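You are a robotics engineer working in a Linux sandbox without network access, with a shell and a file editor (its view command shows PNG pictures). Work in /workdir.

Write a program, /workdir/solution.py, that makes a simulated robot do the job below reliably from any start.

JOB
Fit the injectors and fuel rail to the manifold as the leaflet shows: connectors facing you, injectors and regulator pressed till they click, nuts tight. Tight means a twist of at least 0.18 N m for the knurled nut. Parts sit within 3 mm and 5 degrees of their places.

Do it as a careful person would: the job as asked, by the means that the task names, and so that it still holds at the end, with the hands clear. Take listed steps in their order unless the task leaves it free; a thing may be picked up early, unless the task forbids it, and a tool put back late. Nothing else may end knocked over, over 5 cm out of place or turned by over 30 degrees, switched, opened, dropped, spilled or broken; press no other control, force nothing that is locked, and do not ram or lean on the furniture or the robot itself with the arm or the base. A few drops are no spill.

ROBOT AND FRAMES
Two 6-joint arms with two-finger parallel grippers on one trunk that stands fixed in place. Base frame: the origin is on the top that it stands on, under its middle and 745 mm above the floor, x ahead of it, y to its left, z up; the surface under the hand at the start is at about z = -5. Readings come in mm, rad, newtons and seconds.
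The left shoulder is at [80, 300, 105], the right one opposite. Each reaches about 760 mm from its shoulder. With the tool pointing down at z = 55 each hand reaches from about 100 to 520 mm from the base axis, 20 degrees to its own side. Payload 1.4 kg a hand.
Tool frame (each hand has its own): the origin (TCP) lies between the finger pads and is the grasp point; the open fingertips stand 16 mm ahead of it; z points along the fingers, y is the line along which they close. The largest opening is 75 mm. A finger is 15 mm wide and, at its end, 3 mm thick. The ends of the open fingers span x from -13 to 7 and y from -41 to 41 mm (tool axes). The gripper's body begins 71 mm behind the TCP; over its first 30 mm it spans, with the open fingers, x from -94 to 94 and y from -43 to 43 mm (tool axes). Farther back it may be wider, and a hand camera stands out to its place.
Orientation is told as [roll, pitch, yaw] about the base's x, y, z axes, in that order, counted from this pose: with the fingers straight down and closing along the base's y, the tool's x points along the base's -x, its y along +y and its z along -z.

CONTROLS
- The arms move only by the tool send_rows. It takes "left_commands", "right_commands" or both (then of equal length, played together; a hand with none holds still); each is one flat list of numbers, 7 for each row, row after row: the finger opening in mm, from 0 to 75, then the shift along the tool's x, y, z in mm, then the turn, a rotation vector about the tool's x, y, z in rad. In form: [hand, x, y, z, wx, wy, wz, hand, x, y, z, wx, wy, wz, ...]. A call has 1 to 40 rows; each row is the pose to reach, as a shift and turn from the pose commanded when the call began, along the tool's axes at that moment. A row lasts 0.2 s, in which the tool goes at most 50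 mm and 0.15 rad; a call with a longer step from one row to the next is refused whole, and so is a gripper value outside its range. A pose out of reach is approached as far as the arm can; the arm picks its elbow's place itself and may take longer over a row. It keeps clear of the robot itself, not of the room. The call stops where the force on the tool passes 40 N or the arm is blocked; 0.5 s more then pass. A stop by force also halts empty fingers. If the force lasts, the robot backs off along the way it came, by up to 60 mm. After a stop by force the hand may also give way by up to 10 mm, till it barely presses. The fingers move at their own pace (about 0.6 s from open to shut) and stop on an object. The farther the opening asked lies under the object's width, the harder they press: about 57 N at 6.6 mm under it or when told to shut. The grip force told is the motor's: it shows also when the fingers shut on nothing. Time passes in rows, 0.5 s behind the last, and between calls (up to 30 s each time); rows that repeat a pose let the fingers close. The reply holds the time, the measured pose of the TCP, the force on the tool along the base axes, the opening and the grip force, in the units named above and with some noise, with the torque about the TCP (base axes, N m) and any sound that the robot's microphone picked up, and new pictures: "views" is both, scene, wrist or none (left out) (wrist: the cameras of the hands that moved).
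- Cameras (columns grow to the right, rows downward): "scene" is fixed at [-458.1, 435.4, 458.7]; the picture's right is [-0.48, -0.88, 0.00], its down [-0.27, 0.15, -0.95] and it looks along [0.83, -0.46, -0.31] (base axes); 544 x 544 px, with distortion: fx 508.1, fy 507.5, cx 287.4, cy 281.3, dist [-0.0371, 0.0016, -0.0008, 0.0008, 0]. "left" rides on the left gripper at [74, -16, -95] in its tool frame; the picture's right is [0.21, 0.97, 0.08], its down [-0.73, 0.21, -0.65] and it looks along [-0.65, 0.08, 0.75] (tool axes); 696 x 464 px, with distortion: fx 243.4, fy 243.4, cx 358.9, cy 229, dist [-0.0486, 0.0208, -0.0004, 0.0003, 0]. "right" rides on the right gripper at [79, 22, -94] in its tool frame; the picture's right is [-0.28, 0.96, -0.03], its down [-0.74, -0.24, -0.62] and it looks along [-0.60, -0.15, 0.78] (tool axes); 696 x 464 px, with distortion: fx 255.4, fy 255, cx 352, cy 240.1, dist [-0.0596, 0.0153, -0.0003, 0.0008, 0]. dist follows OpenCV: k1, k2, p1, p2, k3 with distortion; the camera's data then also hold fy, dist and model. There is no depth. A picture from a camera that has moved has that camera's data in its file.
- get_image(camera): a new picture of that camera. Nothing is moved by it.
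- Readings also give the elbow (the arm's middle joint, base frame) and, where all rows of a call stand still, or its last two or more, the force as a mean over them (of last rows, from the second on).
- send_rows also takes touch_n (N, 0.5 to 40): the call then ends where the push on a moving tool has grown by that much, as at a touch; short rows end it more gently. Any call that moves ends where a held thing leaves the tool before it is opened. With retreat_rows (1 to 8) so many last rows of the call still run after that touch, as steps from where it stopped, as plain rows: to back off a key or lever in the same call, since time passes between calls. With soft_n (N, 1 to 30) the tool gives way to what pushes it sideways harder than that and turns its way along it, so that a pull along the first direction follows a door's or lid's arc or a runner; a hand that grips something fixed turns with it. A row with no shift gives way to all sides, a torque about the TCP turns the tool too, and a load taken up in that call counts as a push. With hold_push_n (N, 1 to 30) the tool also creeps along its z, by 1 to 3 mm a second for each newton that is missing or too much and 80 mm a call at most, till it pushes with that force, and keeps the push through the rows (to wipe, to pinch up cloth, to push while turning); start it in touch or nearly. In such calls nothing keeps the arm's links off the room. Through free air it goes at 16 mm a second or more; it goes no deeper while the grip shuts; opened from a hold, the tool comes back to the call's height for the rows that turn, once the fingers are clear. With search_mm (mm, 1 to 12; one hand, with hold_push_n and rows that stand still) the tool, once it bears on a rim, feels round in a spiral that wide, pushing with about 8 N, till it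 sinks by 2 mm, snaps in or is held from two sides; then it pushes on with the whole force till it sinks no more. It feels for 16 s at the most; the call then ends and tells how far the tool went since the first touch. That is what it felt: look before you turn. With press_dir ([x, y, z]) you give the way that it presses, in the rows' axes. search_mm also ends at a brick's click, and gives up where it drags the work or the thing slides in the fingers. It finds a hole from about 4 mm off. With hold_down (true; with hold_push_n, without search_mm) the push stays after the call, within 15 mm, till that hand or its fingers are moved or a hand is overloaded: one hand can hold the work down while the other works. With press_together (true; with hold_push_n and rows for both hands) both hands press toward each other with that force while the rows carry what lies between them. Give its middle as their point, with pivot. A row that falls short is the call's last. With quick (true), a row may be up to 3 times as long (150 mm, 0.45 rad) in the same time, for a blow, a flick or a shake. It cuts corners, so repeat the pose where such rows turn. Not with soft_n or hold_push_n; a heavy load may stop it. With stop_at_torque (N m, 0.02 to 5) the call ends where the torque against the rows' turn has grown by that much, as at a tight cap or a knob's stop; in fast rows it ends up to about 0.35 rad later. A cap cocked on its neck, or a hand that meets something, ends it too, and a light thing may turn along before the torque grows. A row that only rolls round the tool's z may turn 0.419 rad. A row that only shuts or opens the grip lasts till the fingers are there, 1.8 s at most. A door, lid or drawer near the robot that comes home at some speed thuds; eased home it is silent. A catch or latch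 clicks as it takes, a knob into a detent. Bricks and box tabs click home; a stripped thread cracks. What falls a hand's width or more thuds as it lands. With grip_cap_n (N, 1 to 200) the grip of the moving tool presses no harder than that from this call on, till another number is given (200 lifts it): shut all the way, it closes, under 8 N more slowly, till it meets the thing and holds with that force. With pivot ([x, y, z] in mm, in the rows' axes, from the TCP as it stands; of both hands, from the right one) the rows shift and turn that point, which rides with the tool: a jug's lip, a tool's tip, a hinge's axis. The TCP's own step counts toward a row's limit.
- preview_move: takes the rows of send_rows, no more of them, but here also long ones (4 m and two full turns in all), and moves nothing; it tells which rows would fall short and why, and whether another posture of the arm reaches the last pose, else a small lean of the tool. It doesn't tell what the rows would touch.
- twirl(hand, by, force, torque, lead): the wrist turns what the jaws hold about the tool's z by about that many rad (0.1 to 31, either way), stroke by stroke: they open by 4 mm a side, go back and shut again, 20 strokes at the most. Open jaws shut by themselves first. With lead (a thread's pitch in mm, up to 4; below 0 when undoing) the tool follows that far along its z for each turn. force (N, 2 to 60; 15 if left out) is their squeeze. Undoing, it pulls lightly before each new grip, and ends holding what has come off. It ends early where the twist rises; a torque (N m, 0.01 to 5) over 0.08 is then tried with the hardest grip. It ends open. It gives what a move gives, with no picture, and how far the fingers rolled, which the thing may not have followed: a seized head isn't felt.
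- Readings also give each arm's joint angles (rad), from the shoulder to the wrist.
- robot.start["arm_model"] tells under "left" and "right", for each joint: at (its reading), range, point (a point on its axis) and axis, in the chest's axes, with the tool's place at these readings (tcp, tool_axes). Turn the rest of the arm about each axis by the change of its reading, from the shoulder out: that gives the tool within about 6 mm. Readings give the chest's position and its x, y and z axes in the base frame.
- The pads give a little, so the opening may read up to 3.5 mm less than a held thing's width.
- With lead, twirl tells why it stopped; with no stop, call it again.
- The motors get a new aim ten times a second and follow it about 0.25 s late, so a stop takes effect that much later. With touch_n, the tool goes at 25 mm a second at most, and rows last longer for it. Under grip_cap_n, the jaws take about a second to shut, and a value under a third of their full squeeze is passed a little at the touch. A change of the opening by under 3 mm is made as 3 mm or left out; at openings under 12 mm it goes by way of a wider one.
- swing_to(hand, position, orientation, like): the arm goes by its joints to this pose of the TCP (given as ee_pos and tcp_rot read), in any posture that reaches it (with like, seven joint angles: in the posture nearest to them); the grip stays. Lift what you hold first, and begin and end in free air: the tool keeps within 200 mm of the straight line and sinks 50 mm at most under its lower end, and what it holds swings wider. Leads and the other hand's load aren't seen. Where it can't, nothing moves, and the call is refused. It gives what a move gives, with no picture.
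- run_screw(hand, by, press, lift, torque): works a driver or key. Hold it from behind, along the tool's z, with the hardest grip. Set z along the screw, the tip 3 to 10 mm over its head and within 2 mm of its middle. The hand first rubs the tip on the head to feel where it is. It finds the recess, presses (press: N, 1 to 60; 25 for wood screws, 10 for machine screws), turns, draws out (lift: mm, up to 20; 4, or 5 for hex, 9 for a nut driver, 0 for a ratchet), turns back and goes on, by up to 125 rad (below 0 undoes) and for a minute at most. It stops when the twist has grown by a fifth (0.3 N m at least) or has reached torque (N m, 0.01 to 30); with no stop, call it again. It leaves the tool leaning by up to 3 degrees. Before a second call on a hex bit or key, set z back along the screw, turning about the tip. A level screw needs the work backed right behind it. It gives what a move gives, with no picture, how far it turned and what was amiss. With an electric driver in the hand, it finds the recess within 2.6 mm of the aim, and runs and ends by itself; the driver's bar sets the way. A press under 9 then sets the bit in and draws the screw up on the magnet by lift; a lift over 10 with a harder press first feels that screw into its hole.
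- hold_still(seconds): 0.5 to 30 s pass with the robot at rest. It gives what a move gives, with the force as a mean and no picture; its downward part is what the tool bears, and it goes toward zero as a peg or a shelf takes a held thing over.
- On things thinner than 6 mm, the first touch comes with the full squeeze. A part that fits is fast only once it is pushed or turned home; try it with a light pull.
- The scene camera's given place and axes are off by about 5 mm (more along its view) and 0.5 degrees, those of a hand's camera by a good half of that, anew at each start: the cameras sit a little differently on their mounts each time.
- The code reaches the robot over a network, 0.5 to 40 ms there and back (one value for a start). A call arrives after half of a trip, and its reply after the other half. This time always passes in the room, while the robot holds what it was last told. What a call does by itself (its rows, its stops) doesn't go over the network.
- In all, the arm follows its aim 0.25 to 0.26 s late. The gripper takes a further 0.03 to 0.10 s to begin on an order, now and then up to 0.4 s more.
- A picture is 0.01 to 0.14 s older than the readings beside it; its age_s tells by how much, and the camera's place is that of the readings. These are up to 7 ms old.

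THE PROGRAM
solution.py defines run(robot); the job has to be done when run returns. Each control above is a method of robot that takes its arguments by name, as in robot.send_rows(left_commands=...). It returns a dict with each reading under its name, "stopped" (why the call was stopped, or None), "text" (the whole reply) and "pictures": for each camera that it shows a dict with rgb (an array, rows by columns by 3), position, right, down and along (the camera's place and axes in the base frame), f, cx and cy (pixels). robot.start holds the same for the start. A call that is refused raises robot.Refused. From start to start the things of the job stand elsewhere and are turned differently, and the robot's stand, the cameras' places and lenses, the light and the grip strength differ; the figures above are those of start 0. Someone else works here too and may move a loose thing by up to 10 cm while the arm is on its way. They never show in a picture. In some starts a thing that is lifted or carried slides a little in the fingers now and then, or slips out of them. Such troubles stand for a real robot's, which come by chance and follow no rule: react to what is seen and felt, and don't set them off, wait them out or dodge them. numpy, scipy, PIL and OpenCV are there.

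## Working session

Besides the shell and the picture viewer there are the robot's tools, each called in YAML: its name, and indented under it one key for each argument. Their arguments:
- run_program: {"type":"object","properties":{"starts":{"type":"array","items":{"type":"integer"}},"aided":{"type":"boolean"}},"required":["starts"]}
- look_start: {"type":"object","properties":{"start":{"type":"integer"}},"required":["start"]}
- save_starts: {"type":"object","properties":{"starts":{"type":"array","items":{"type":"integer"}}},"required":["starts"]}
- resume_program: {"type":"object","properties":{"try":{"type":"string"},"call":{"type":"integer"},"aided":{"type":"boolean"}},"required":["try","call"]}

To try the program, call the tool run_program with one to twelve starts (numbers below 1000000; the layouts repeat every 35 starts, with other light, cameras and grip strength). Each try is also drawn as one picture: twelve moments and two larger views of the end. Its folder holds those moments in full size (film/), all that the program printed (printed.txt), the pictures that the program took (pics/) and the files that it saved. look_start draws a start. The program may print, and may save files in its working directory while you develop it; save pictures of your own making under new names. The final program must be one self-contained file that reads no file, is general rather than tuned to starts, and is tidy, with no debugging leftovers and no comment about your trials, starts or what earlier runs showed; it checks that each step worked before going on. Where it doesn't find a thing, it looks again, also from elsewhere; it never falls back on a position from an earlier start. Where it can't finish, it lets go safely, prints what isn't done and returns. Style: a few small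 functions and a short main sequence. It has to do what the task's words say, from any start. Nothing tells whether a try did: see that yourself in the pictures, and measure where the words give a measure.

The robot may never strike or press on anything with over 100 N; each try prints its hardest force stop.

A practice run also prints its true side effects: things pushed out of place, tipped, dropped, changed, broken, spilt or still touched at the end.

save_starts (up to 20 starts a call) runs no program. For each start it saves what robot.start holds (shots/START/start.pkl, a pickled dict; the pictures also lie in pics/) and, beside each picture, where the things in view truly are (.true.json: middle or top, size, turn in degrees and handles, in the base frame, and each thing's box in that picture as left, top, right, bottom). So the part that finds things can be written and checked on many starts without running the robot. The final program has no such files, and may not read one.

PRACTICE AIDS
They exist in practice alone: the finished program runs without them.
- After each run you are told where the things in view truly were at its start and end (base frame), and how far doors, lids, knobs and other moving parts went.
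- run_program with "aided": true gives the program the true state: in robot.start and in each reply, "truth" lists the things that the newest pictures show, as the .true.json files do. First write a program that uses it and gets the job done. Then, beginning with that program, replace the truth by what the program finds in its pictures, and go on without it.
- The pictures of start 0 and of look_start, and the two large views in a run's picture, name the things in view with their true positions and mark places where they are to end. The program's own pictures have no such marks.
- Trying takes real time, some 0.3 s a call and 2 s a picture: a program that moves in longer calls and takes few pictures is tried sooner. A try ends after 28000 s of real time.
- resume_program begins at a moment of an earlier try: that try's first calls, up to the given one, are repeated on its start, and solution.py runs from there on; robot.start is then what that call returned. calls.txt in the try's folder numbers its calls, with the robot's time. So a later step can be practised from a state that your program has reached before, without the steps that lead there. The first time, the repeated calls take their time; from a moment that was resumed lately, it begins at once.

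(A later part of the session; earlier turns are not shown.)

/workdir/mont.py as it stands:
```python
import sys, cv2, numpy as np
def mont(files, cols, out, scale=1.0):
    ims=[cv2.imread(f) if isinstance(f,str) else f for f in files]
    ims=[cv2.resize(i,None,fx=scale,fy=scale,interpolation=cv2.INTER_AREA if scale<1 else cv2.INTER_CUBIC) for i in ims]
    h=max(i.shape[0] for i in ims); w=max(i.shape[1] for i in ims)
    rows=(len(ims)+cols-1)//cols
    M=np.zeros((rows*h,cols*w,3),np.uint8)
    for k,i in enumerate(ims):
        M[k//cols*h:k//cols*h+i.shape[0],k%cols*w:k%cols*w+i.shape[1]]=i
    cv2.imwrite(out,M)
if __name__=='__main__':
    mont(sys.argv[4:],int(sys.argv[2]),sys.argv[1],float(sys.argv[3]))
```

```bash
cd /workdir; for s in 14 15 16 17 20; do echo == $s; N=22 W=150 ./lg 037_start$s 'MISHAP|!!|Mishap|FAILED|Error'; done
```

```text
== 14
256 406 !! send_rows stopped in row 8 (right hand): the held thing left the tool
256 406 MISHAP the right arm stopped: stopped in row 8 (right hand): the held thing left the tool
286 454 MISHAP no hand can take the seal [set_in bring plan] [([374 -359 7] tilt 90 yaw -147 [-5 20])]
286 454 MISHAP no hand can take the seal [set_in bring plan] [([374 -359 7] tilt 90 yaw -147 [-5 20])]
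286 454 MISHAP no hand can take the seal [set_in bring plan] [([374 -359 7] tilt 90 yaw -147 [-5 20])]
310 517 MISHAP no hand can take the seal [set_in bring plan] [([374 -359 7] tilt 90 yaw -147 [-5 20])]
310 517 MISHAP no hand can take the seal [set_in bring plan] [([374 -359 7] tilt 90 yaw -147 [-5 20])]
310 517 MISHAP no hand can take the seal [set_in bring plan] [([374 -359 7] tilt 90 yaw -147 [-5 20])]
334 574 MISHAP no hand can take the seal [set_in bring plan] [([374 -359 7] tilt 90 yaw -147 [-5 20])]
334 574 MISHAP no hand can take the seal [set_in bring plan] [([374 -359 7] tilt 90 yaw -147 [-5 20])]
334 574 MISHAP no hand can take the seal [set_in bring plan] [([374 -359 7] tilt 90 yaw -147 [-5 20])]
358 637 MISHAP no hand can take the seal [set_in bring plan] [([374 -359 7] tilt 90 yaw -147 [-5 20])]
358 637 MISHAP no hand can take the seal [set_in bring plan] [([374 -359 7] tilt 90 yaw -147 [-5 20])]
358 637 MISHAP no hand can take the seal [set_in bring plan] [([374 -359 7] tilt 90 yaw -147 [-5 20])]
382 700 MISHAP no hand can take the seal [set_in bring plan] [([374 -359 7] tilt 90 yaw -147 [-5 20])]
382 700 MISHAP no hand can take the seal [set_in bring plan] [([374 -359 7] tilt 90 yaw -147 [-5 20])]
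382 700 MISHAP no hand can take the seal [set_in bring plan] [([374 -359 7] tilt 90 yaw -147 [-5 20])]
406 762 MISHAP no hand can take the seal [set_in bring plan] [([374 -359 7] tilt 90 yaw -147 [-5 20])]
406 762 MISHAP no hand can take the seal [set_in bring plan] [([374 -359 7] tilt 90 yaw -147 [-5 20])]
406 762 MISHAP no hand can take the seal [set_in bring plan] [([374 -359 7] tilt 90 yaw -147 [-5 20])]
430 823 MISHAP no hand can take the seal [set_in bring plan] [([374 -359 7] tilt 90 yaw -147 [-5 20])]
430 823 MISHAP no hand can take the seal [set_in bring plan] [([374 -359 7] tilt 90 yaw -147 [-5 20])]
== 15
139 226 !! send_rows stopped in row 5 (left hand): the held thing left the tool
139 226 MISHAP the left arm stopped: stopped in row 5 (left hand): the held thing left the tool
267 429 MISHAP the seal is gone [set_in bring take] [([568 258 -5] tilt 0 yaw 83 [-10 0])]
297 490 MISHAP the seal is gone [set_in bring take] [([568 258 -5] tilt 0 yaw 83 [-10 0])]
326 550 MISHAP the seal is gone [set_in bring take] [([568 258 -5] tilt 0 yaw 83 [-10 0])]
355 617 MISHAP the seal is gone [set_in bring take] [([568 258 -5] tilt 0 yaw 83 [-10 0])]
385 692 MISHAP the seal is gone [set_in bring take] [([568 258 -5] tilt 0 yaw 83 [-10 0])]
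415 764 MISHAP the seal is gone [set_in bring take] [([568 258 -5] tilt 0 yaw 83 [-10 0])]
445 842 MISHAP the seal is gone [set_in bring take] [([568 258 -5] tilt 0 yaw 83 [-10 0])]
474 888 MISHAP the seal is gone [set_in bring take] [([568 258 -5] tilt 0 yaw 83 [-10 0])]
503 960 MISHAP the seal is gone [set_in bring take] [([568 258 -5] tilt 0 yaw 83 [-10 0])]
532 1030 MISHAP the seal is gone [set_in bring take] [([568 258 -5] tilt 0 yaw 83 [-10 0])]
561 1107 MISHAP the seal is gone [set_in bring take] [([568 258 -5] tilt 0 yaw 83 [-10 0])]
590 1159 MISHAP the seal is gone [set_in bring take] [([568 258 -5] tilt 0 yaw 83 [-10 0])]
619 1238 MISHAP the seal is gone [set_in bring take] [([568 258 -5] tilt 0 yaw 83 [-10 0])]
648 1315 MISHAP the seal is gone [set_in bring take] [([568 258 -5] tilt 0 yaw 83 [-10 0])]
678 1382 MISHAP the seal is gone [set_in bring take] [([568 258 -5] tilt 0 yaw 83 [-10 0])]
707 1443 MISHAP the seal is gone [set_in bring take] [([568 258 -5] tilt 0 yaw 83 [-10 0])]
943 1888 MISHAP the fingers missed the seal [set_in bring take] [([381 -32 36] tilt 0 yaw -116 [31 41])]
1175 2328 MISHAP the seal is gone [set_in bring take] [([568 258 -5] tilt 0 yaw 83 [-10 0])]
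1204 2389 MISHAP the seal is gone [set_in bring take] [([568 258 -5] tilt 0 yaw 83 [-10 0])]
1233 2455 MISHAP the seal is gone [set_in bring take] [([568 258 -5] tilt 0 yaw 83 [-10 0])]
== 16
102 170 MISHAP the seal is gone [set_in bring take] [([307 17 3] tilt 0 yaw -170 [-2 9])]
226 388 !! send_rows stopped in row 7 (left hand): the held thing left the tool
226 388 MISHAP the left arm stopped: stopped in row 7 (left hand): the held thing left the tool
257 433 MISHAP no hand can take the seal [set_in bring plan] [([333 113 8] tilt 90 yaw -59 [-6 22])]
381 653 MISHAP no hand can take the seal [set_in bring plan] [([333 113 8] tilt 90 yaw -59 [-6 22])]
381 653 MISHAP no hand can take the seal [set_in bring plan] [([333 113 8] tilt 90 yaw -59 [-6 22])]
407 703 MISHAP no hand can take the seal [set_in bring plan] [([333 113 8] tilt 90 yaw -59 [-6 22])]
407 703 MISHAP no hand can take the seal [set_in bring plan] [([333 113 8] tilt 90 yaw -59 [-6 22])]
407 703 MISHAP no hand can take the seal [set_in bring plan] [([333 113 8] tilt 90 yaw -59 [-6 22])]
668 1152 !! send_rows None heard: snap
749 1271 !! send_rows None heard: snap
843 1433 !! send_rows None heard: snap
938 1577 !! send_rows None heard: snap
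1068 1767 MISHAP the rail cant be brought to its place [set_in bring] [([249 65 23] tilt 0 yaw -91 [-2 48])]
1134 1850 !! send_rows stopped in row 4 (right hand): the held thing left the tool
1134 1850 MISHAP the right arm stopped: stopped in row 4 (right hand): the held thing left the tool
1286 2047 MISHAP the rail cant be brought to its place [set_in bring] [([187 -115 23] tilt 0 yaw 123 [-2 48])]
1410 2210 MISHAP the rail cant be brought to its place [set_in bring] [([186 43 23] tilt 0 yaw 73 [-2 48])]
1531 2366 MISHAP the rail cant be brought to its place [set_in bring] [([172 -102 23] tilt 0 yaw 115 [-2 48])]
1687 2606 MISHAP the rail cant be brought to its place [set_in bring] [([247 108 23] tilt 0 yaw 55 [-2 48])]
1811 2770 MISHAP the rail cant be brought to its place [set_in bring] [([236 -97 23] tilt 0 yaw 108 [-2 48])]
1875 2862 !! send_rows stopped in row 8 (right hand): the held thing left the tool
== 17
269 463 MISHAP the seal is gone [set_in bring take] [([618 219 2] tilt 0 yaw 141 [-3 7])]
398 698 MISHAP the seal is gone [set_in bring take] [([618 219 2] tilt 0 yaw 141 [-3 7])]
427 743 MISHAP the seal is gone [set_in bring take] [([618 219 2] tilt 0 yaw 141 [-3 7])]
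456 801 MISHAP the seal is gone [set_in bring take] [([618 219 2] tilt 0 yaw 141 [-3 7])]
585 1020 MISHAP the seal is gone [set_in bring take] [([618 219 2] tilt 0 yaw 141 [-3 7])]
614 1068 MISHAP the seal is gone [set_in bring take] [([618 219 2] tilt 0 yaw 141 [-3 7])]
643 1112 MISHAP the seal is gone [set_in bring take] [([618 219 2] tilt 0 yaw 141 [-3 7])]
672 1168 MISHAP the seal is gone [set_in bring take] [([618 219 2] tilt 0 yaw 141 [-3 7])]
801 1395 MISHAP the seal is gone [set_in bring take] [([618 219 2] tilt 0 yaw 141 [-3 7])]
930 1636 MISHAP the seal is gone [set_in bring take] [([618 219 2] tilt 0 yaw 141 [-3 7])]
969 1705 MISHAP the fingers missed the seal [set_in bring take] [([622 223 2] tilt 0 yaw 141 [-3 7])]
1098 1936 MISHAP the seal is gone [set_in bring take] [([622 223 2] tilt 0 yaw 141 [-3 7])]
1127 1981 MISHAP the seal is gone [set_in bring take] [([622 223 2] tilt 0 yaw 141 [-3 7])]
1156 2033 MISHAP the seal is gone [set_in bring take] [([622 223 2] tilt 0 yaw 141 [-3 7])]
1185 2086 MISHAP the seal is gone [set_in bring take] [([622 223 2] tilt 0 yaw 141 [-3 7])]
1314 2322 MISHAP the seal is gone [set_in bring take] [([622 223 2] tilt 0 yaw 141 [-3 7])]
1343 2367 MISHAP the seal is gone [set_in bring take] [([622 223 2] tilt 0 yaw 141 [-3 7])]
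1372 2414 MISHAP the seal is gone [set_in bring take] [([622 223 2] tilt 0 yaw 141 [-3 7])]
1401 2476 MISHAP the seal is gone [set_in bring take] [([622 223 2] tilt 0 yaw 141 [-3 7])]
1433 2552 MISHAP the seal is gone [set_in bring take] [([622 223 2] tilt 0 yaw 141 [-3 7])]
1462 2601 MISHAP the seal is gone [set_in bring take] [([622 223 2] tilt 0 yaw 141 [-3 7])]
1592 2842 MISHAP the seal is gone [set_in bring take] [([622 223 2] tilt 0 yaw 141 [-3 7])]
== 20
371 652 !! send_rows stopped in row 1 (right hand): the held thing left the tool
371 652 MISHAP the right arm stopped: stopped in row 1 (right hand): the held thing left the tool
563 968 !! send_rows None heard: snap
653 1111 !! send_rows None heard: snap
745 1254 !! send_rows None heard: snap
866 1433 !! send_rows None heard: snap
1196 1942 !! send_rows stopped in row 5 (left hand): the held thing left the tool
1196 1942 MISHAP the left arm stopped: stopped in row 5 (left hand): the held thing left the tool
1514 2422 !! send_rows None right hand out of reach approached as far as the arm can: row 2 (row 2: the arm would meet the robots body; short by 5 mm 
1514 2422 MISHAP the right arm stopped: a row fell short [set_in bring take settle trace play check] [([183 -176 13] tilt 104 yaw 147 [-19 45])]
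1523 2430 !! send_rows None right hand out of reach approached as far as the arm can: row 2 (row 2: the arm would meet the robots body; short by 5 mm 
1523 2430 MISHAP the right arm stopped: a row fell short [set_in bring take settle trace play check] [([183 -176 13] tilt 104 yaw 147 [-19 45])]
1537 2444 !! send_rows None right hand out of reach approached as far as the arm can: row 1 (row 1: the arm would meet the robots body; short by 3 mm 
1537 2444 MISHAP the right arm stopped: a row fell short [set_in bring take settle trace play check] [([183 -176 12] tilt 104 yaw 146 [-19 44])]
1538 2445 !! send_rows None right hand out of reach approached as far as the arm can: row 1 (row 1: the arm would meet the robots body; short by 10 mm
1579 2520 !! send_rows stopped in row 4 (right hand): the held thing left the tool
1579 2520 MISHAP the right arm stopped: stopped in row 4 (right hand): the held thing left the tool
2006 3410 FAILED ose)[0]<9 for t in b.things): install(bnatf)
 raise Mishap(f"no {name} was found")
<run_path>.Mishap: no regulator was found
```

```bash
cd /workdir; cat src/c_arm.py src/i_move.py
```

```text
# ---------------------------------------------------------------- arms and cameras

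STIFFNESS = np.array([80.0, 80, 80, 10, 10, 10])
FRICTION_LAG, LAG_PER_LOAD = np.array([4, 6, 6, 5, 5, 4.5]) / 1000, np.repeat([0.00065, 0.002], 3)
SLACK = np.array([0, 0, 0, 1.2, 1.5, 0]) / 1000
# Joint offsets, play, flex, and twists of the camera's mount and the arm's foot: usual values and how much they vary.
USUAL_ERRORS = np.r_[[0] * 6, np.array([-3, -0.8, -0.5, -0.6, -0.5, -1.3, 0, 1, 0.5, 4, 10, 0]) / 1000, [0] * 12]
ERROR_SPREAD = np.r_[[0.015] * 3, [0.06] * 3, [0.001] * 6, np.array([0, 0.5, 1, 2, 4, 0]) / 1000, [3] * 3, [0.005] * 3,
                     [2] * 3, 0.002, 0.002, 0]


class Mishap(Exception):
    """A step went wrong, and may be tried again."""


class Moved(Mishap):
    """A thing is not where it was."""


class Hemmed(Mishap):
    """A thing lies where no hand can take it."""


def read_tool(reply, name):
    return pose(reply[name + "_ee_pos"], Rotation.from_euler("xyz", reply[name + "_tcp_rot"]).as_matrix() @ DOWN)


def read_camera(shot):
    u, _, v = np.linalg.svd(np.array([shot["right"], shot["down"], shot["along"]], float).T)
    return pose(shot["position"], u @ v)


class Picture:
    """A hand camera's picture, with the state of the arm that took it."""

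    def __init__(self, arm, shot):
        self.arm, self.rgb, self.opening = arm, shot["rgb"], arm.width
        self.lens = np.array([[shot["f"], 0, shot["cx"]], [0, shot.get("fy", shot["f"]), shot["cy"]], [0, 0, 1]])
        self.distortion = np.array(shot.get("dist", np.zeros(5)), float)
        self.motors = arm.backward(read_camera(shot) @ inverse(arm.told_mount))
        self.lag = arm.aim - self.motors
        self.locate()

    def locate(self):
        self.joints = self.arm.true_joints(self.motors, self.lag)
        self.tool = self.arm.tool_at(self.joints)
        self.pose = self.tool @ self.arm.mount

    @property
    def eye(self):
        return self.pose[:3, 3]

    def project(self, points):
        local = (points - self.eye) @ self.pose[:3, :3]
        x, y = np.moveaxis(np.clip(local[..., :2] / np.maximum(local[..., 2:], 1), -4, 4), -1, 0)
        k1, k2, p1, p2, k3 = self.distortion
        r = np.minimum(x * x + y * y, 3.8)
        gain = 1 + r * (k1 + r * (k2 + r * k3))
        bent = [x * gain + 2 * p1 * x * y + p2 * (r + 2 * x * x), y * gain + p1 * (r + 2 * y * y) + 2 * p2 * x * y]
        return np.stack(bent, -1) * self.lens.diagonal()[:2] + self.lens[:2, 2]

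    def sights(self, pixels):
        """Directions of pixels in the camera's axes."""
        flat = cv2.undistortPointsIter(np.asarray(pixels, float).reshape(-1, 1, 2), self.lens, self.distortion,
                                       None, None, (cv2.TERM_CRITERIA_COUNT, 12, 0))[:, 0]
        return np.c_[flat, np.ones(len(flat))]

    def rays(self, pixels):
        return unit(self.sights(pixels) @ self.pose[:3, :3].T)

    @property
    @functools.lru_cache(maxsize=8)
    def lab(self):
        return cv2.GaussianBlur(cv2.cvtColor(self.rgb.astype(np.float32) / 255, cv2.COLOR_RGB2Lab), (0, 0), 0.5)

    def sample(self, pixels):
        flat = pixels.reshape(len(pixels), -1, 2).astype(np.float32)
        return cv2.remap(self.lab, flat, None, cv2.INTER_CUBIC, borderMode=cv2.BORDER_REPLICATE).reshape(*pixels.shape[:-1], 3)

    def unhidden(self):
        """1 where the picture shows something other than its own hand."""
        mask = np.zeros(self.rgb.shape[:2], np.uint8)
        mask[5:-5, 5:-5] = 1
        for corners in fingers(round(self.opening)).solids + PALM.solids[:1]:
            cv2.fillConvexPoly(mask, cv2.convexHull(self.project(apply(self.tool, corners)).astype(np.int32)), 0)
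        return cv2.erode(mask, np.ones((5, 5)))

    def read(self, layer, points):
        """A layer's values where the points show, and zero where they lie outside the picture."""
        pixels = np.where(((points - self.eye) @ self.pose[:3, 2] > 15)[..., None], self.project(points), -9)
        flat = pixels.reshape(len(pixels), -1, 2).astype(np.float32)
        return cv2.remap(layer, flat, None, cv2.INTER_LINEAR).reshape(points.shape[:-1] + layer.shape[2:])

    def shows(self, points):
        """Which points lie in the picture and not behind the hand's own fingers."""
        pixels = self.project(points)
        height, width = self.rgb.shape[:2]
        inside = (pixels > 4).all(-1) & (pixels < [width - 5, height - 5]).all(-1) & ((points - self.eye) @ self.pose[:3, 2] > 15)
        local = apply(inverse(self.tool), np.vstack([self.eye, points[inside]]))
        inside[inside] = ~fingers(round(self.opening)).hides(local[0], local[1:], slack=-1.5)
        return inside


class Arm(Chain):
    """An arm that is driven in true joint angles, which differ from its motors' by self.errors."""

    def __init__(self, robot, name):
        super().__init__(robot.start, name)
        self.robot, self.name = robot, name
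        self.opening, self.part, self.grip, self.first_grip, self.shunned = 75.0, None, None, None, []
        self.told_mount = inverse(read_tool(robot.start, name)) @ read_camera(robot.start["pictures"][name])
        self.hear(robot.start)
        self.home, self.aim, self.bias = self.motors, self.motors, np.zeros(6)
        self.assume(USUAL_ERRORS)

    def assume(self, errors):
        self.errors, self.mount = errors, nudge(self.told_mount, errors[18:24])
        self.foot, self.trim = nudge(pose(self.base), errors[24:]) @ pose(-self.base), np.eye(4)
        self.zeroing = np.r_[(self.forward(self.home) - self.forward(self.home + errors[:6]))[:3, 3], 0, 0, 0]

    def hear(self, reply):
        """Takes the motors' angles from the coarse joint readings and the finer reading of the tool's place."""
        q = np.array(reply[self.name + "_joint angles"])[JOINTS]
        tool, weights = self.forward(q), np.repeat([0.0055, 1], 3)
        slopes = self.jacobian(q, tool[:3, 3]) * weights[:, None]
        misses = twist_between(tool, read_tool(reply, self.name)) * weights
        self.reply, self.motors = reply, q + np.linalg.solve(slopes.T @ slopes + np.eye(6), slopes.T @ misses)

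    @property
    def joints(self):
        return self.true_joints(self.motors, self.aim - self.motors)

    @property
    def tool(self):
        return self.tool_at(self.joints)

    @property
    def held(self):
        return self.tool @ self.grip

    @property
    def width(self):
        return self.reply[self.name + "_gripper_width"]

    def true_joints(self, motors, lag):
        play, flex = self.errors[6:18].reshape(2, 6)
        weight = self.weight(motors)
        return motors + self.offsets(motors) + play * np.tanh(lag / 0.002) + flex * weight + SLACK * np.tanh(weight / 0.05)

    def offsets(self, motors):
        """The joints' offsets, with the shift that makes the tool's place read true in the home posture."""
        shift = np.linalg.inv(self.jacobian(motors, Z) + 1e-9 * np.eye(6)) @ self.zeroing
        return self.errors[:6] + shift / np.maximum(abs(shift).max(-1, keepdims=True) / 0.14, 1)

    def motors_for(self, q):
        motors = q
        for _ in range(5):
            motors = motors + q - self.true_joints(motors, 0)
        return motors

    def tool_at(self, q):
        return self.trim @ self.foot @ self.forward(q)

    def joints_for(self, tool):
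        return self.backward(inverse(self.trim @ self.foot) @ tool)

    def margin(self, q):
        """Distance to the nearest joint limit; negative where q is out of reach."""
        q = q - self.offsets(q)
        return np.nan_to_num(np.minimum(q - self.limits[:, 0], self.limits[:, 1] - q).min(-1), nan=-1)

    def within_reach(self, tool):
        """A tool pose, leant outward as far as the wrist needs it."""
        tools = tool @ pose(axes=about(Y, np.linspace(0, -0.5, 26)))
        return tools[np.argmax(self.margin(self.joints_for(tools)) > 0.02)]

    def heard_click(self):
        return any(sound in self.reply["text"] for sound in ("snap", "click"))

    def look(self):
        return Picture(self, self.robot.get_image(camera=self.name)["pictures"][self.name])

    def play(self, aims, opening=None, **options):
        """Sends motor angles, one set a row, with more rows between those that lie too far apart."""
        self.opening = self.opening if opening is None else float(np.clip(opening, 0, 75))
        if np.isnan(aims).any():
            raise Mishap("a pose is out of reach")
        aims = np.vstack([self.aim, np.clip(aims, self.limits[:, 0] + 0.004, self.limits[:, 1] - 0.004)])
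        counts = 1 + (spacing(self.forward(aims)) / 44).astype(int)
        aims = np.vstack([np.linspace(a, b, count + 1)[1:] for a, b, count in zip(aims, aims[1:], counts)])
        for first in range(0, len(aims), 40):
            chunk = aims[first:first + 40]
            steps = inverse(self.forward(self.aim)) @ self.forward(chunk)
            rows = np.c_[np.full(len(chunk), self.opening), steps[:, :3, 3], rotvec(steps[:, :3, :3])]
            try:
                self.hear(self.robot.send_rows(**{self.name + "_commands": rows.ravel().tolist()}, **options))
            except self.robot.Refused as refusal:
                raise Mishap(f"the {self.name} arm refused a move") from refusal
            self.aim = chunk[-1]
            self.check()

    def check(self):
        if self.reply["stopped"] or "short" in self.reply["text"]:
            self.aim = self.motors
            raise Mishap(f"the {self.name} arm stopped: {self.reply['stopped'] or 'a row fell short'}")
        if self.part and self.width < 1.5:
            raise Mishap(f"the {self.name} hand has lost its part")

    def glide(self, aims, speed=35.0, rest=0, **options):
        """Moves through motor angles at so many mm a row, easing in and out."""
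        corners = np.vstack([self.aim, aims])
        dense = np.vstack([np.linspace(a, b, 12, endpoint=False) for a, b in itertools.pairwise(corners)] + [corners[-1]])
        way = np.r_[0, np.cumsum(spacing(self.forward(dense)) + 1e-6)]
        count = int(way[-1] / speed + 1.9)
        pace = np.minimum(1, np.minimum(np.arange(count) + 0.6, count - np.arange(count) - 0.5) / 1.3)
        marks = np.cumsum(pace) / pace.sum() * way[-1]
        rows = np.stack([np.interp(np.r_[marks, [way[-1]] * rest], way, column) for column in dense.T], 1)
        self.play(rows, **options)

    def lean(self, force, point):
        """How far the aim has to lie beyond the motors for a point on the tool to push with a force."""
        return force @ self.jacobian(self.joints, point)[:3] / STIFFNESS / 1000

    def trace(self, *tools, speed=12.0, lean=0.0, **options):
        """Moves straight through tool poses at so many mm a row, leading each joint by its friction."""
        rows = [self.tool]
        for tool in tools:
            count = int(spacing(np.array([rows[-1], tool]))[0] / speed) + 1
            rows += list(nudge(rows[-1], np.linspace(0, twist_between(rows[-1], tool), count + 1)[1:]))
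        wanted = self.motors_for(self.joints_for(np.array(rows)))
        lag = FRICTION_LAG + LAG_PER_LOAD * abs(self.weight(wanted[1:])) - self.errors[6:12]
        lead = lag * np.tanh((np.diff(wanted, axis=0) * (len(rows) - 1) / 0.0012) ** 3)
        self.play(wanted[1:] + lead + self.bias + np.linspace(0, lean + np.zeros(6), len(rows))[1:], **options)

    def learn(self, tool, rate):
        """Shifts later aims by a share of what the arm is off a pose."""
        self.bias = np.clip(self.bias + rate * np.nan_to_num(self.joints_for(tool) - self.joints), -0.04, 0.04)

    def settle(self, tool, tolerance=1.0, point=(0, 0, 12), tries=4, speed=12.0):
        """In free air, brings a point of the tool to within the tolerance of where a pose puts it."""
        for _ in range(tries):
            self.trace(tool, speed=speed)
            miss = apply(self.tool, [point])[0] - apply(tool, [point])[0]
            if norm(miss) < tolerance:
                break
            self.learn(tool, 0.5)
        log('    settle', self.name, _ + 1, miss, self.bias * 1000)  # DBG
        return norm(miss)

    def rise(self, height):
        """Goes straight up by so much, or as far as the arm can."""
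        tools = shifted(self.tool, np.linspace(0, height, 9)[1:, None] * Z)
        tools = tools[self.margin(self.joints_for(tools)) > 0]
        if len(tools):
            self.trace(tools[-1], speed=10)

    def set_jaws(self, opening, force=200):
        """The jaws shake the joints loose, so the aim is first brought back to where the arm is."""
        self.play([self.motors + self.bias])
        self.play([self.aim], opening, grip_cap_n=force)

    def recall_aim(self):
        """In free air, tells the robot the aim outright, as rows only tell changes and their errors add up."""
        t = self.forward(self.aim)
        turn = Rotation.from_matrix(t[:3, :3] @ DOWN).as_euler("xyz")
        with contextlib.suppress(self.robot.Refused):
            self.hear(self.robot.swing_to(hand=self.name, position=t[:3, 3].tolist(), orientation=turn.tolist(),
                                          like=self.reply[self.name + "_joint angles"]))
            self.check()


# ---------------------------------------------------------------- keeping clear

LEVERS = np.array([400, 450, 400, 230, 180, 130])


@functools.lru_cache(maxsize=None)
def hand_balls(opening):
    """Points on the gripper, each with the room that it needs."""
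    coarse, fine = FINGER.skin(9), FINGER.skin(3)
    finger = np.vstack([fine[fine[:, 2] > -10], coarse[coarse[:, 2] <= -10]]) + [0, opening / 2, 0]
    points = np.vstack([finger, finger * [1, -1, 1], PALM.skin(14)])
    return np.c_[points, np.clip(0.05 * (norm(points - 16 * Z) - 20), 0, 5)]


def balls(arm, q, opening, load=np.zeros((0, 3))):
    """Centres and radii of balls that cover a load, the hand, its camera and, last, the arm."""
    tool, joints, axes = arm.links(q)
    camera = np.c_[np.linspace([-20, 0, -125], apply(arm.mount, [-12 * Z])[0], 5), [10, 10, 10, 12, 20]]
    hand = np.vstack([np.c_[load, np.zeros(len(load))], hand_balls(round(opening)), camera])
    shoulder, elbow, wrist, centre = np.moveaxis(joints[..., 1:5, :], -2, 0)
    links = [centre - 58 * arm.side * axes[..., 4, :], wrist, 0.75 * wrist + 0.25 * elbow, 0.45 * wrist + 0.55 * elbow,
             elbow, 0.7 * elbow + 0.3 * shoulder]
    centres = np.concatenate([apply(tool, hand[:, :3]), np.stack(links, -2)], -2)
    return apply(arm.trim @ arm.foot, centres), np.r_[hand[:, 3], 40, 40, 42, 50, 60, 42]


def arm_shape(arm, q):
    """The room that an arm takes up, with some to spare."""
    centres, radii = balls(arm, q, arm.width)
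    ball = np.vstack([circle(8), 0.6 * circle(4) + 0.9 * Z, 0.6 * circle(4) - 0.9 * Z])
    shape = fingers(round(arm.width)) + PALM + (arm.part.kind.shape.moved(arm.grip) if arm.part else Shape())
    return shape.moved(arm.tool_at(q)) + Shape([centre + 1.25 * radius * ball
                                                for centre, radius in [*zip(centres[-11:], radii[-11:]), (arm.base + 10 * X, 66)]])


def clearance(arm, q, opening, solid, load=np.zeros((0, 3)), most=25):
    """For each posture, how far the arm stays from the solid and from its own upper arm, and how far above the bench."""
    centres, radii = balls(arm, q, opening, load)
    gaps = np.concatenate([solid.gap(centres[:, :-11], most + 5), solid.gap(centres[:, -11:], most + 60)], 1) - radii
    shoulder, elbow = np.moveaxis(arm.links(q)[1][:, 1:3, None], 1, 0)
    ahead, way = centres[:, -7::-5] - shoulder, unit(elbow - shoulder)
    own = norm(ahead - np.clip((ahead * way).sum(-1), 0, UPPER_ARM)[..., None] * way) - 53
    return np.minimum(gaps.min(1), own.min(1)), (centres[..., 2] - radii).min(1)


def route(arm, goal, opening, solid, load):
    """Postures by which the arm gets to a goal, keeping the more clear the farther it is from both ends."""
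    ends = np.array([arm.joints, goal])
    if np.isnan(goal).any():
        raise Mishap("a pose is out of reach")
    end_gaps, end_heights = clearance(arm, ends, opening, solid, load)

    def free(q):
        away = np.maximum(norm((q[:, None] - ends) * LEVERS) - 50, 0)
        gaps, heights = clearance(arm, q, opening, solid, load)
        return ((gaps >= np.minimum(22, (np.minimum(0.7 * end_gaps - 0.5, np.minimum(end_gaps - 0.5, 10)) + 0.12 * away).min(1)))
                & (heights >= np.minimum(85, (end_heights - 8 + 0.25 * away).min(1))))

    centres = np.vstack([ends, ends.mean(0)])
    rises = np.zeros((3, 6))
    rises[:, 1:3] = np.linalg.pinv(arm.jacobian(centres, arm.forward(centres)[:, :3, 3])[:, :3, 1:3], rcond=0.08)[..., 2]
    for spread in (0.0004, 0.0015, 0.003):
        nodes = (centres + RANDOM.uniform(20, 260, (25, 3, 1)) * (rises + spread * RANDOM.normal(size=(25, 3, 6)))).reshape(-1, 6)
        nodes = arm.true_joints(np.clip(np.vstack([nodes, PARK]), *(arm.limits + [0.03, -0.03]).T), 0)
        nodes = np.vstack([ends, nodes[free(nodes)]])
        lengths, tested = norm((nodes[:, None] - nodes) * LEVERS) + 60, set()
        while len(tested) < 150 and (before := dijkstra(lengths, indices=0, return_predecessors=True)[1])[1] >= 0:
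            path = [1]
            while path[0]:
                path.insert(0, before[path[0]])
            for a, b in set(itertools.pairwise(path)) - tested:
                tested.add((a, b))
                if not free(np.linspace(nodes[a], nodes[b], int(lengths[a, b] / 16))).all():
                    lengths[a, b] = lengths[b, a] = 0
                    break
            else:
                return nodes[path[1:]]
    raise Mishap(f"the {arm.name} arm finds no free way")


def viewpoint(arm, points, landmarks, solid, screen, other_eyes):
    """A posture from which the arm's camera sees the points well, and the landmarks too, from another side than other eyes."""
    middle, count = points.mean(0), 30000
    ways = unit(RANDOM.normal(size=(count, 3)) * [1, 1, 0.6] + 0.9 * Z)
    distances = RANDOM.uniform(150, 300, count) + 0.3 * norm(points - middle).max()
    right = unit(np.cross(ways, RANDOM.normal(size=(count, 3))))
    axes = np.stack([right, np.cross(right, ways), -ways], -1) @ spin(RANDOM.normal(size=(count, 3)) * [0.12, 0.25, 0] - 0.3 * X)
    cameras = pose(middle + distances[:, None] * ways, axes)
    q, seen = arm.joints_for(cameras @ inverse(arm.mount)), apply(inverse(cameras), np.vstack([middle, landmarks]))
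    outside = ramp((abs(seen[..., :2] / np.maximum(seen[..., 2:], 1) + [0, 0.15]) / [1.3, 0.7]).max(-1), 0.65, 1)
    costs = distances / 120 + norm((q - arm.joints) * LEVERS) / 1200 + 2 * outside[:, 0] + 2 * outside[:, 1:].mean(1) ** (1 if landmarks is points else 2)
    costs += sum(2 * (ways @ unit(eye - middle)) ** 2 for eye in other_eyes) + norm((q[:, None] - SURVEY) * LEVERS).min(1) / 400
    order = np.flatnonzero((arm.margin(q) > 0.05) & (ways[:, 2] > 0.3))
    order, least, best = order[np.argsort(costs[order])][:3000], np.inf, np.full(6, np.nan)
    while len(order) and costs[order[0]] + 0.5 < least:
        batch, order = order[:150], order[150:]
        gaps, heights = clearance(arm, q[batch], arm.width, solid)
        for k in batch[(gaps >= 25) & (heights > 50)][:25]:
            cost = costs[k] + 5 * screen.hides(cameras[k, :3, 3], np.vstack([points, points + 12 * unit(points - middle)])).mean()
            least, best = (cost, q[k]) if cost < least else (least, best)
    return best
```

```bash
cd /workdir; cat dev.py z3.py pf.py; ls runs/037_start14/s | tail -8
```

```text
import os;os.environ.setdefault('OPENBLAS_NUM_THREADS','1')
import glob,pickle,sys,json,time,os
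for _f in sorted(glob.glob('/workdir/src/*.py')): exec(compile(open(_f).read(),_f,'exec'))
from mont import mont
_d=os.getcwd();os.makedirs('/tmp/dev',exist_ok=True);os.chdir('/tmp/dev');exec(compile(open('/workdir/dbg.py').read(),'dbg.py','exec'));os.chdir(_d);OUT=sys.stdout
def snap(*a,**k): pass
np.set_printoptions(suppress=True,linewidth=200,precision=2)
class FakeRobot:
    def __init__(s,st): s.start=st
def load_log(d):
    st,LOG,kw=pickle.load(open(d if d.endswith('pkl') else d+'/log.pkl','rb'));arms={}
    for h in('left','right'):
        a=Arm.__new__(Arm);Chain.__init__(a,st,h);a.name=h;a.reply=st;a.part=a.grip=None;a.opening=0;a.hear(st);a.home=a.motors;a.shunned=[];arms[h]=a
    P=[]
    for l in LOG:
        p=unpack(l,arms[l['hand']]);p.arm.told_mount=l['told_mount'];p.arm.assume(np.r_[l['errors'],[0]*3][:30]);p.arm.foot=l.get('foot',p.arm.foot);p.arm.gains=l.get('gains');P.append(p)
    return st,arms,P,kw
def vcrop(p,c,size,out=330,up=Z,gain=1.):
    z=unit(c-p.eye);x=unit(np.cross(z,up));y=np.cross(z,x);g=np.linspace(-size/2,size/2,out);U,V=np.meshgrid(g,g)
    uv=p.project(c+U[...,None]*x+V[...,None]*y).astype(np.float32);im=cv2.remap(p.rgb[...,::-1],uv[...,0],uv[...,1],cv2.INTER_CUBIC)
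    if gain!=1: im=(255*(im/255.)**(1/gain)).astype(np.uint8)
    def f(P):
        d=np.asarray(P,float)-p.eye;d=d*(norm(c-p.eye)/(d@z))[...,None];return (np.stack([d@x,d@y],-1)/size+.5)*(out-1)
    return im,f
def dline(im,a,b,col): cv2.line(im,tuple((np.clip(a,-2e3,2e3)*16).astype(int)),tuple((np.clip(b,-2e3,2e3)*16).astype(int)),col,1,cv2.LINE_AA,4)
def wire(im,f,shape,T,col):
    for c in shape.solids:
        h=ConvexHull(c);uv=f(apply(T,c))
        for k,s in enumerate(h.simplices):
            for m,nb in enumerate(h.neighbors[k]):
                if nb>k and h.equations[k,:3]@h.equations[nb,:3]<.9: a,b=np.delete(s,m);dline(im,uv[a],uv[b],col)
def show(shape,t,views,size=110,out=260,screens=(),gain=1.2,c=None):
    ims=[];c=apply(t,[np.vstack(shape.solids).mean(0)])[0] if c is None else c
    for p in views:
        im,f=vcrop(p,c,size,out,up=Z+.01*X,gain=gain);w=outline(shape,t,p,screens)[0]
        for u in f(w): cv2.circle(im,tuple((u*16).astype(int)),12,(255,0,255),-1,cv2.LINE_AA,4)
        ims.append(im)
    return ims
def setup(s):
    st,arms,P,kw=load_log(f'sv/{s}.pkl');P=[p for p in P if p.tag=='cal'];M,sc=pickle.load(open(f'sv/m{s}.pkl','rb'));balance_colours(arms.values(),P,M,sc)
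    return arms,P,M,sc,kw
def plot(series,w=390,h=260,lim=None,title=''):
    im=np.full((h,w,3),255,np.uint8);lo,hi=lim or (min(np.nanmin(s) for s in series),max(np.nanmax(s) for s in series));hi+=1e-9
    for s,c in zip(series,[(0,0,0),(0,0,220),(0,160,0),(220,0,0),(200,0,200),(0,160,200)]):
        p=np.c_[np.linspace(5,w-5,len(s)),h-8-(np.array(s)-lo)/(hi-lo)*(h-28)];cv2.polylines(im,[(p*16).astype(np.int32)],False,c,1,cv2.LINE_AA,4)
    cv2.putText(im,'%s %.2f..%.2f'%(title,lo,hi),(4,14),0,.45,(0,0,0),1,cv2.LINE_AA);im[-1]=im[:,-1]=0;return im
def unpack(l,arm):
    p=Picture.__new__(Picture);p.__dict__.update(l);p.arm=arm
    if 'jpg' in l: p.rgb=cv2.imdecode(l['jpg'],1)
    return p
def fake_bench(s):
    arms,P,M,sc,kw=setup(s);b=Bench.__new__(Bench);b.arms=list(arms.values());b.manifold,b.scale=M,sc;b.kinds=make_kinds(sc);b.block=MANIFOLD.moved(scale=sc)
    b.fixed=[b.block.moved(M),find_leaflet(kw['pts'],M),find_neighbours(P),TRUNK];b.things=[Thing(b.kinds[n],t) for n,f in pickle.load(open(f'sv/f{s}.pkl','rb')).items() for t in f]
    for a in b.arms: a.aim=a.motors=PARK.copy();a.aim_known=True;a.bias=np.zeros(6);a.reply={a.name+'_gripper_width':0.}
    return b
def load_snap(f,b):
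    n,t,L=pickle.load(open(f,'rb'));return b.kinds[n],t,[unpack(l,[a for a in b.arms if a.name==l['hand']][0]) for l in L]
def state(f): return load_state(pickle.load(open(f,'rb')),None)
def to_truth(b,s):
    from t1 import truth
    A=[];B=[];T=truth(s)
    for th in b.things:
        if th.kind.name in('seal','nut','spacer'):
            c=apply(th.pose,[(th.kind.skin.min(0)+th.kind.skin.max(0))/2])[0];L=[t['centre'] for t in T if th.kind.name in t['name']]
            u=min(L,key=lambda u:norm(u-c))
            if norm(u-c)<45: A.append(c);B.append(u)
    A=np.array(A);B=np.array(B);R=Rotation.align_vectors(B-B.mean(0),A-A.mean(0))[0].as_matrix();W=pose(B.mean(0)-R@A.mean(0),R);return W,apply(W,A)-B
def snaps(run,tag,name):
    S=sorted(glob.glob(f'runs/{run}/s/*_state.pkl'));cache={}
    for f in sorted(glob.glob(f'runs/{run}/s/*_{tag}.pkl')):
        c=int(os.path.basename(f)[:4])
        if pickle.load(open(f,'rb'))[0]!=name: continue
        g=([s for s in S if int(os.path.basename(s)[:4])<=c] or S)[-1 if any(int(os.path.basename(s)[:4])<=c for s in S) else 0]
        if g not in cache: cache={g:state(g)}
        b=cache[g];yield (c,b,*load_snap(f,b))
make_kinds=functools.lru_cache(maxsize=None)(make_kinds)
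def pic_calls(run):
    C=[int(l.split()[0]) for l in open(f'runs/{run}/calls.txt') if 'get_image' in l]
    F=[f for f in sorted(glob.glob(f'runs/{run}/pics/*.png'),key=lambda f:int(os.path.basename(f).split('_')[0])) if not os.path.basename(f).startswith('000')]
    return C,F
def raw_pic(f,arms,width=0.):
    shot=json.load(open(f[:-3]+'json'));shot['rgb']=cv2.imread(f)[...,::-1].copy();a=[a for a in arms if a.name in f][0]
    r=a.reply;a.reply={a.name+'_gripper_width':width};p=Picture(a,shot);a.reply=r;p.lag=0*p.lag;p.locate();return p
from dev import *
b=state(sys.argv[1]);th=min(b.things,key=lambda t:norm(t.middle[:2]-eval(sys.argv[2])));G=grips_for(th.kind,b.scale);print(th.kind.name,th.middle)
for a in b.arms:
    o=b.other(a);R=[];names=['man','leaf','walls','trunk']+[t.kind.name for t in b.things if t is not th]+['other'];S=b.screens(th)+[arm_shape(o,o.true_joints(PARK,0))]
    for h in range(len(G.widths)):
        T=th.pose@G.tools[h];ok=np.isfinite(G.costs[h])&(abs(T[...,2,1])<ASKEW)&(apply(T,np.vstack((fingers(round(G.openings[h]))+PALM).solids))[...,2].min(-1)>-.5)
        I=np.argwhere(ok);q=a.joints_for(shifted(T[ok],np.outer([0,.2,.55,1],HOVER*Z)[:,None]));m=a.margin(q);k=m[0]>0
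        if not k.any(): continue
        I,q,m=I[k],np.nan_to_num(q[:,k]),m[:,k]
        own=np.min([clearance(a,l,G.openings[h],Shape(),most=60)[0] for l in q],0);C=[balls(a,l,G.openings[h]) for l in q]
        g=np.array([np.min([(s.gap(c,70)-r).min(1) for c,r in C],0) for s in S])
        for i in range(len(I)): R.append((min(g[:,i].min(),own[i],300*(m[:,i].min()-.025)),h,np.degrees([PITCHES[I[i,0]],YAWS[I[i,1]]]),m[[0,3],i],'own %.0f'%own[i],[(names[j],round(g[j,i].item())) for j in np.argsort(g[:,i])[:2]],q[0,i]))
    print(a.name,len(R))
    for r in sorted(R,key=lambda r:-r[0])[:5]: print('  %.1f'%r[0],*r[1:])
def judge(robot,b):
    T={}
    for c in ([-60,60],[-60,-60],[80,0]):
        for a in b.arms:
            b.park(b.other(a));b.view([a],apply(b.site(c,50),60*circle(8)))
            for t in robot.truth: T[(t['name'],*np.round(np.array(t['centre'])/1).tolist())]=t
    for a in b.arms: b.park(a)
    robot.get_image(camera='scene')
    for t in robot.truth: T[(t['name'],*np.round(np.array(t['centre'])/1).tolist())]=t
    pickle.dump((b.scale,list(T.values())),open('truth.pkl','wb'))
def run(robot):
    robot=Spy(robot);b=None
    try:
        b=begin(robot)
        if CALLS[0]<20 and 'drop_test' in globals(): return drop_test(b)
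        for n,sites,f in STEPS:
            for at in sites:
                if not any(t.fitted and t.kind.name==n and offset(b.site(at,0),t.pose)[0]<9 for t in b.things): install(b,n,at,f)
        log('ALLDONE')
    except Exception: log('FAILED',traceback.format_exc()[-500:])
    if b: judge(robot,b)
0382_search.pkl
0382_state.pkl
0406_search.pkl
0406_state.pkl
0430_search.pkl
0430_state.pkl
0454_search.pkl
0454_state.pkl
```

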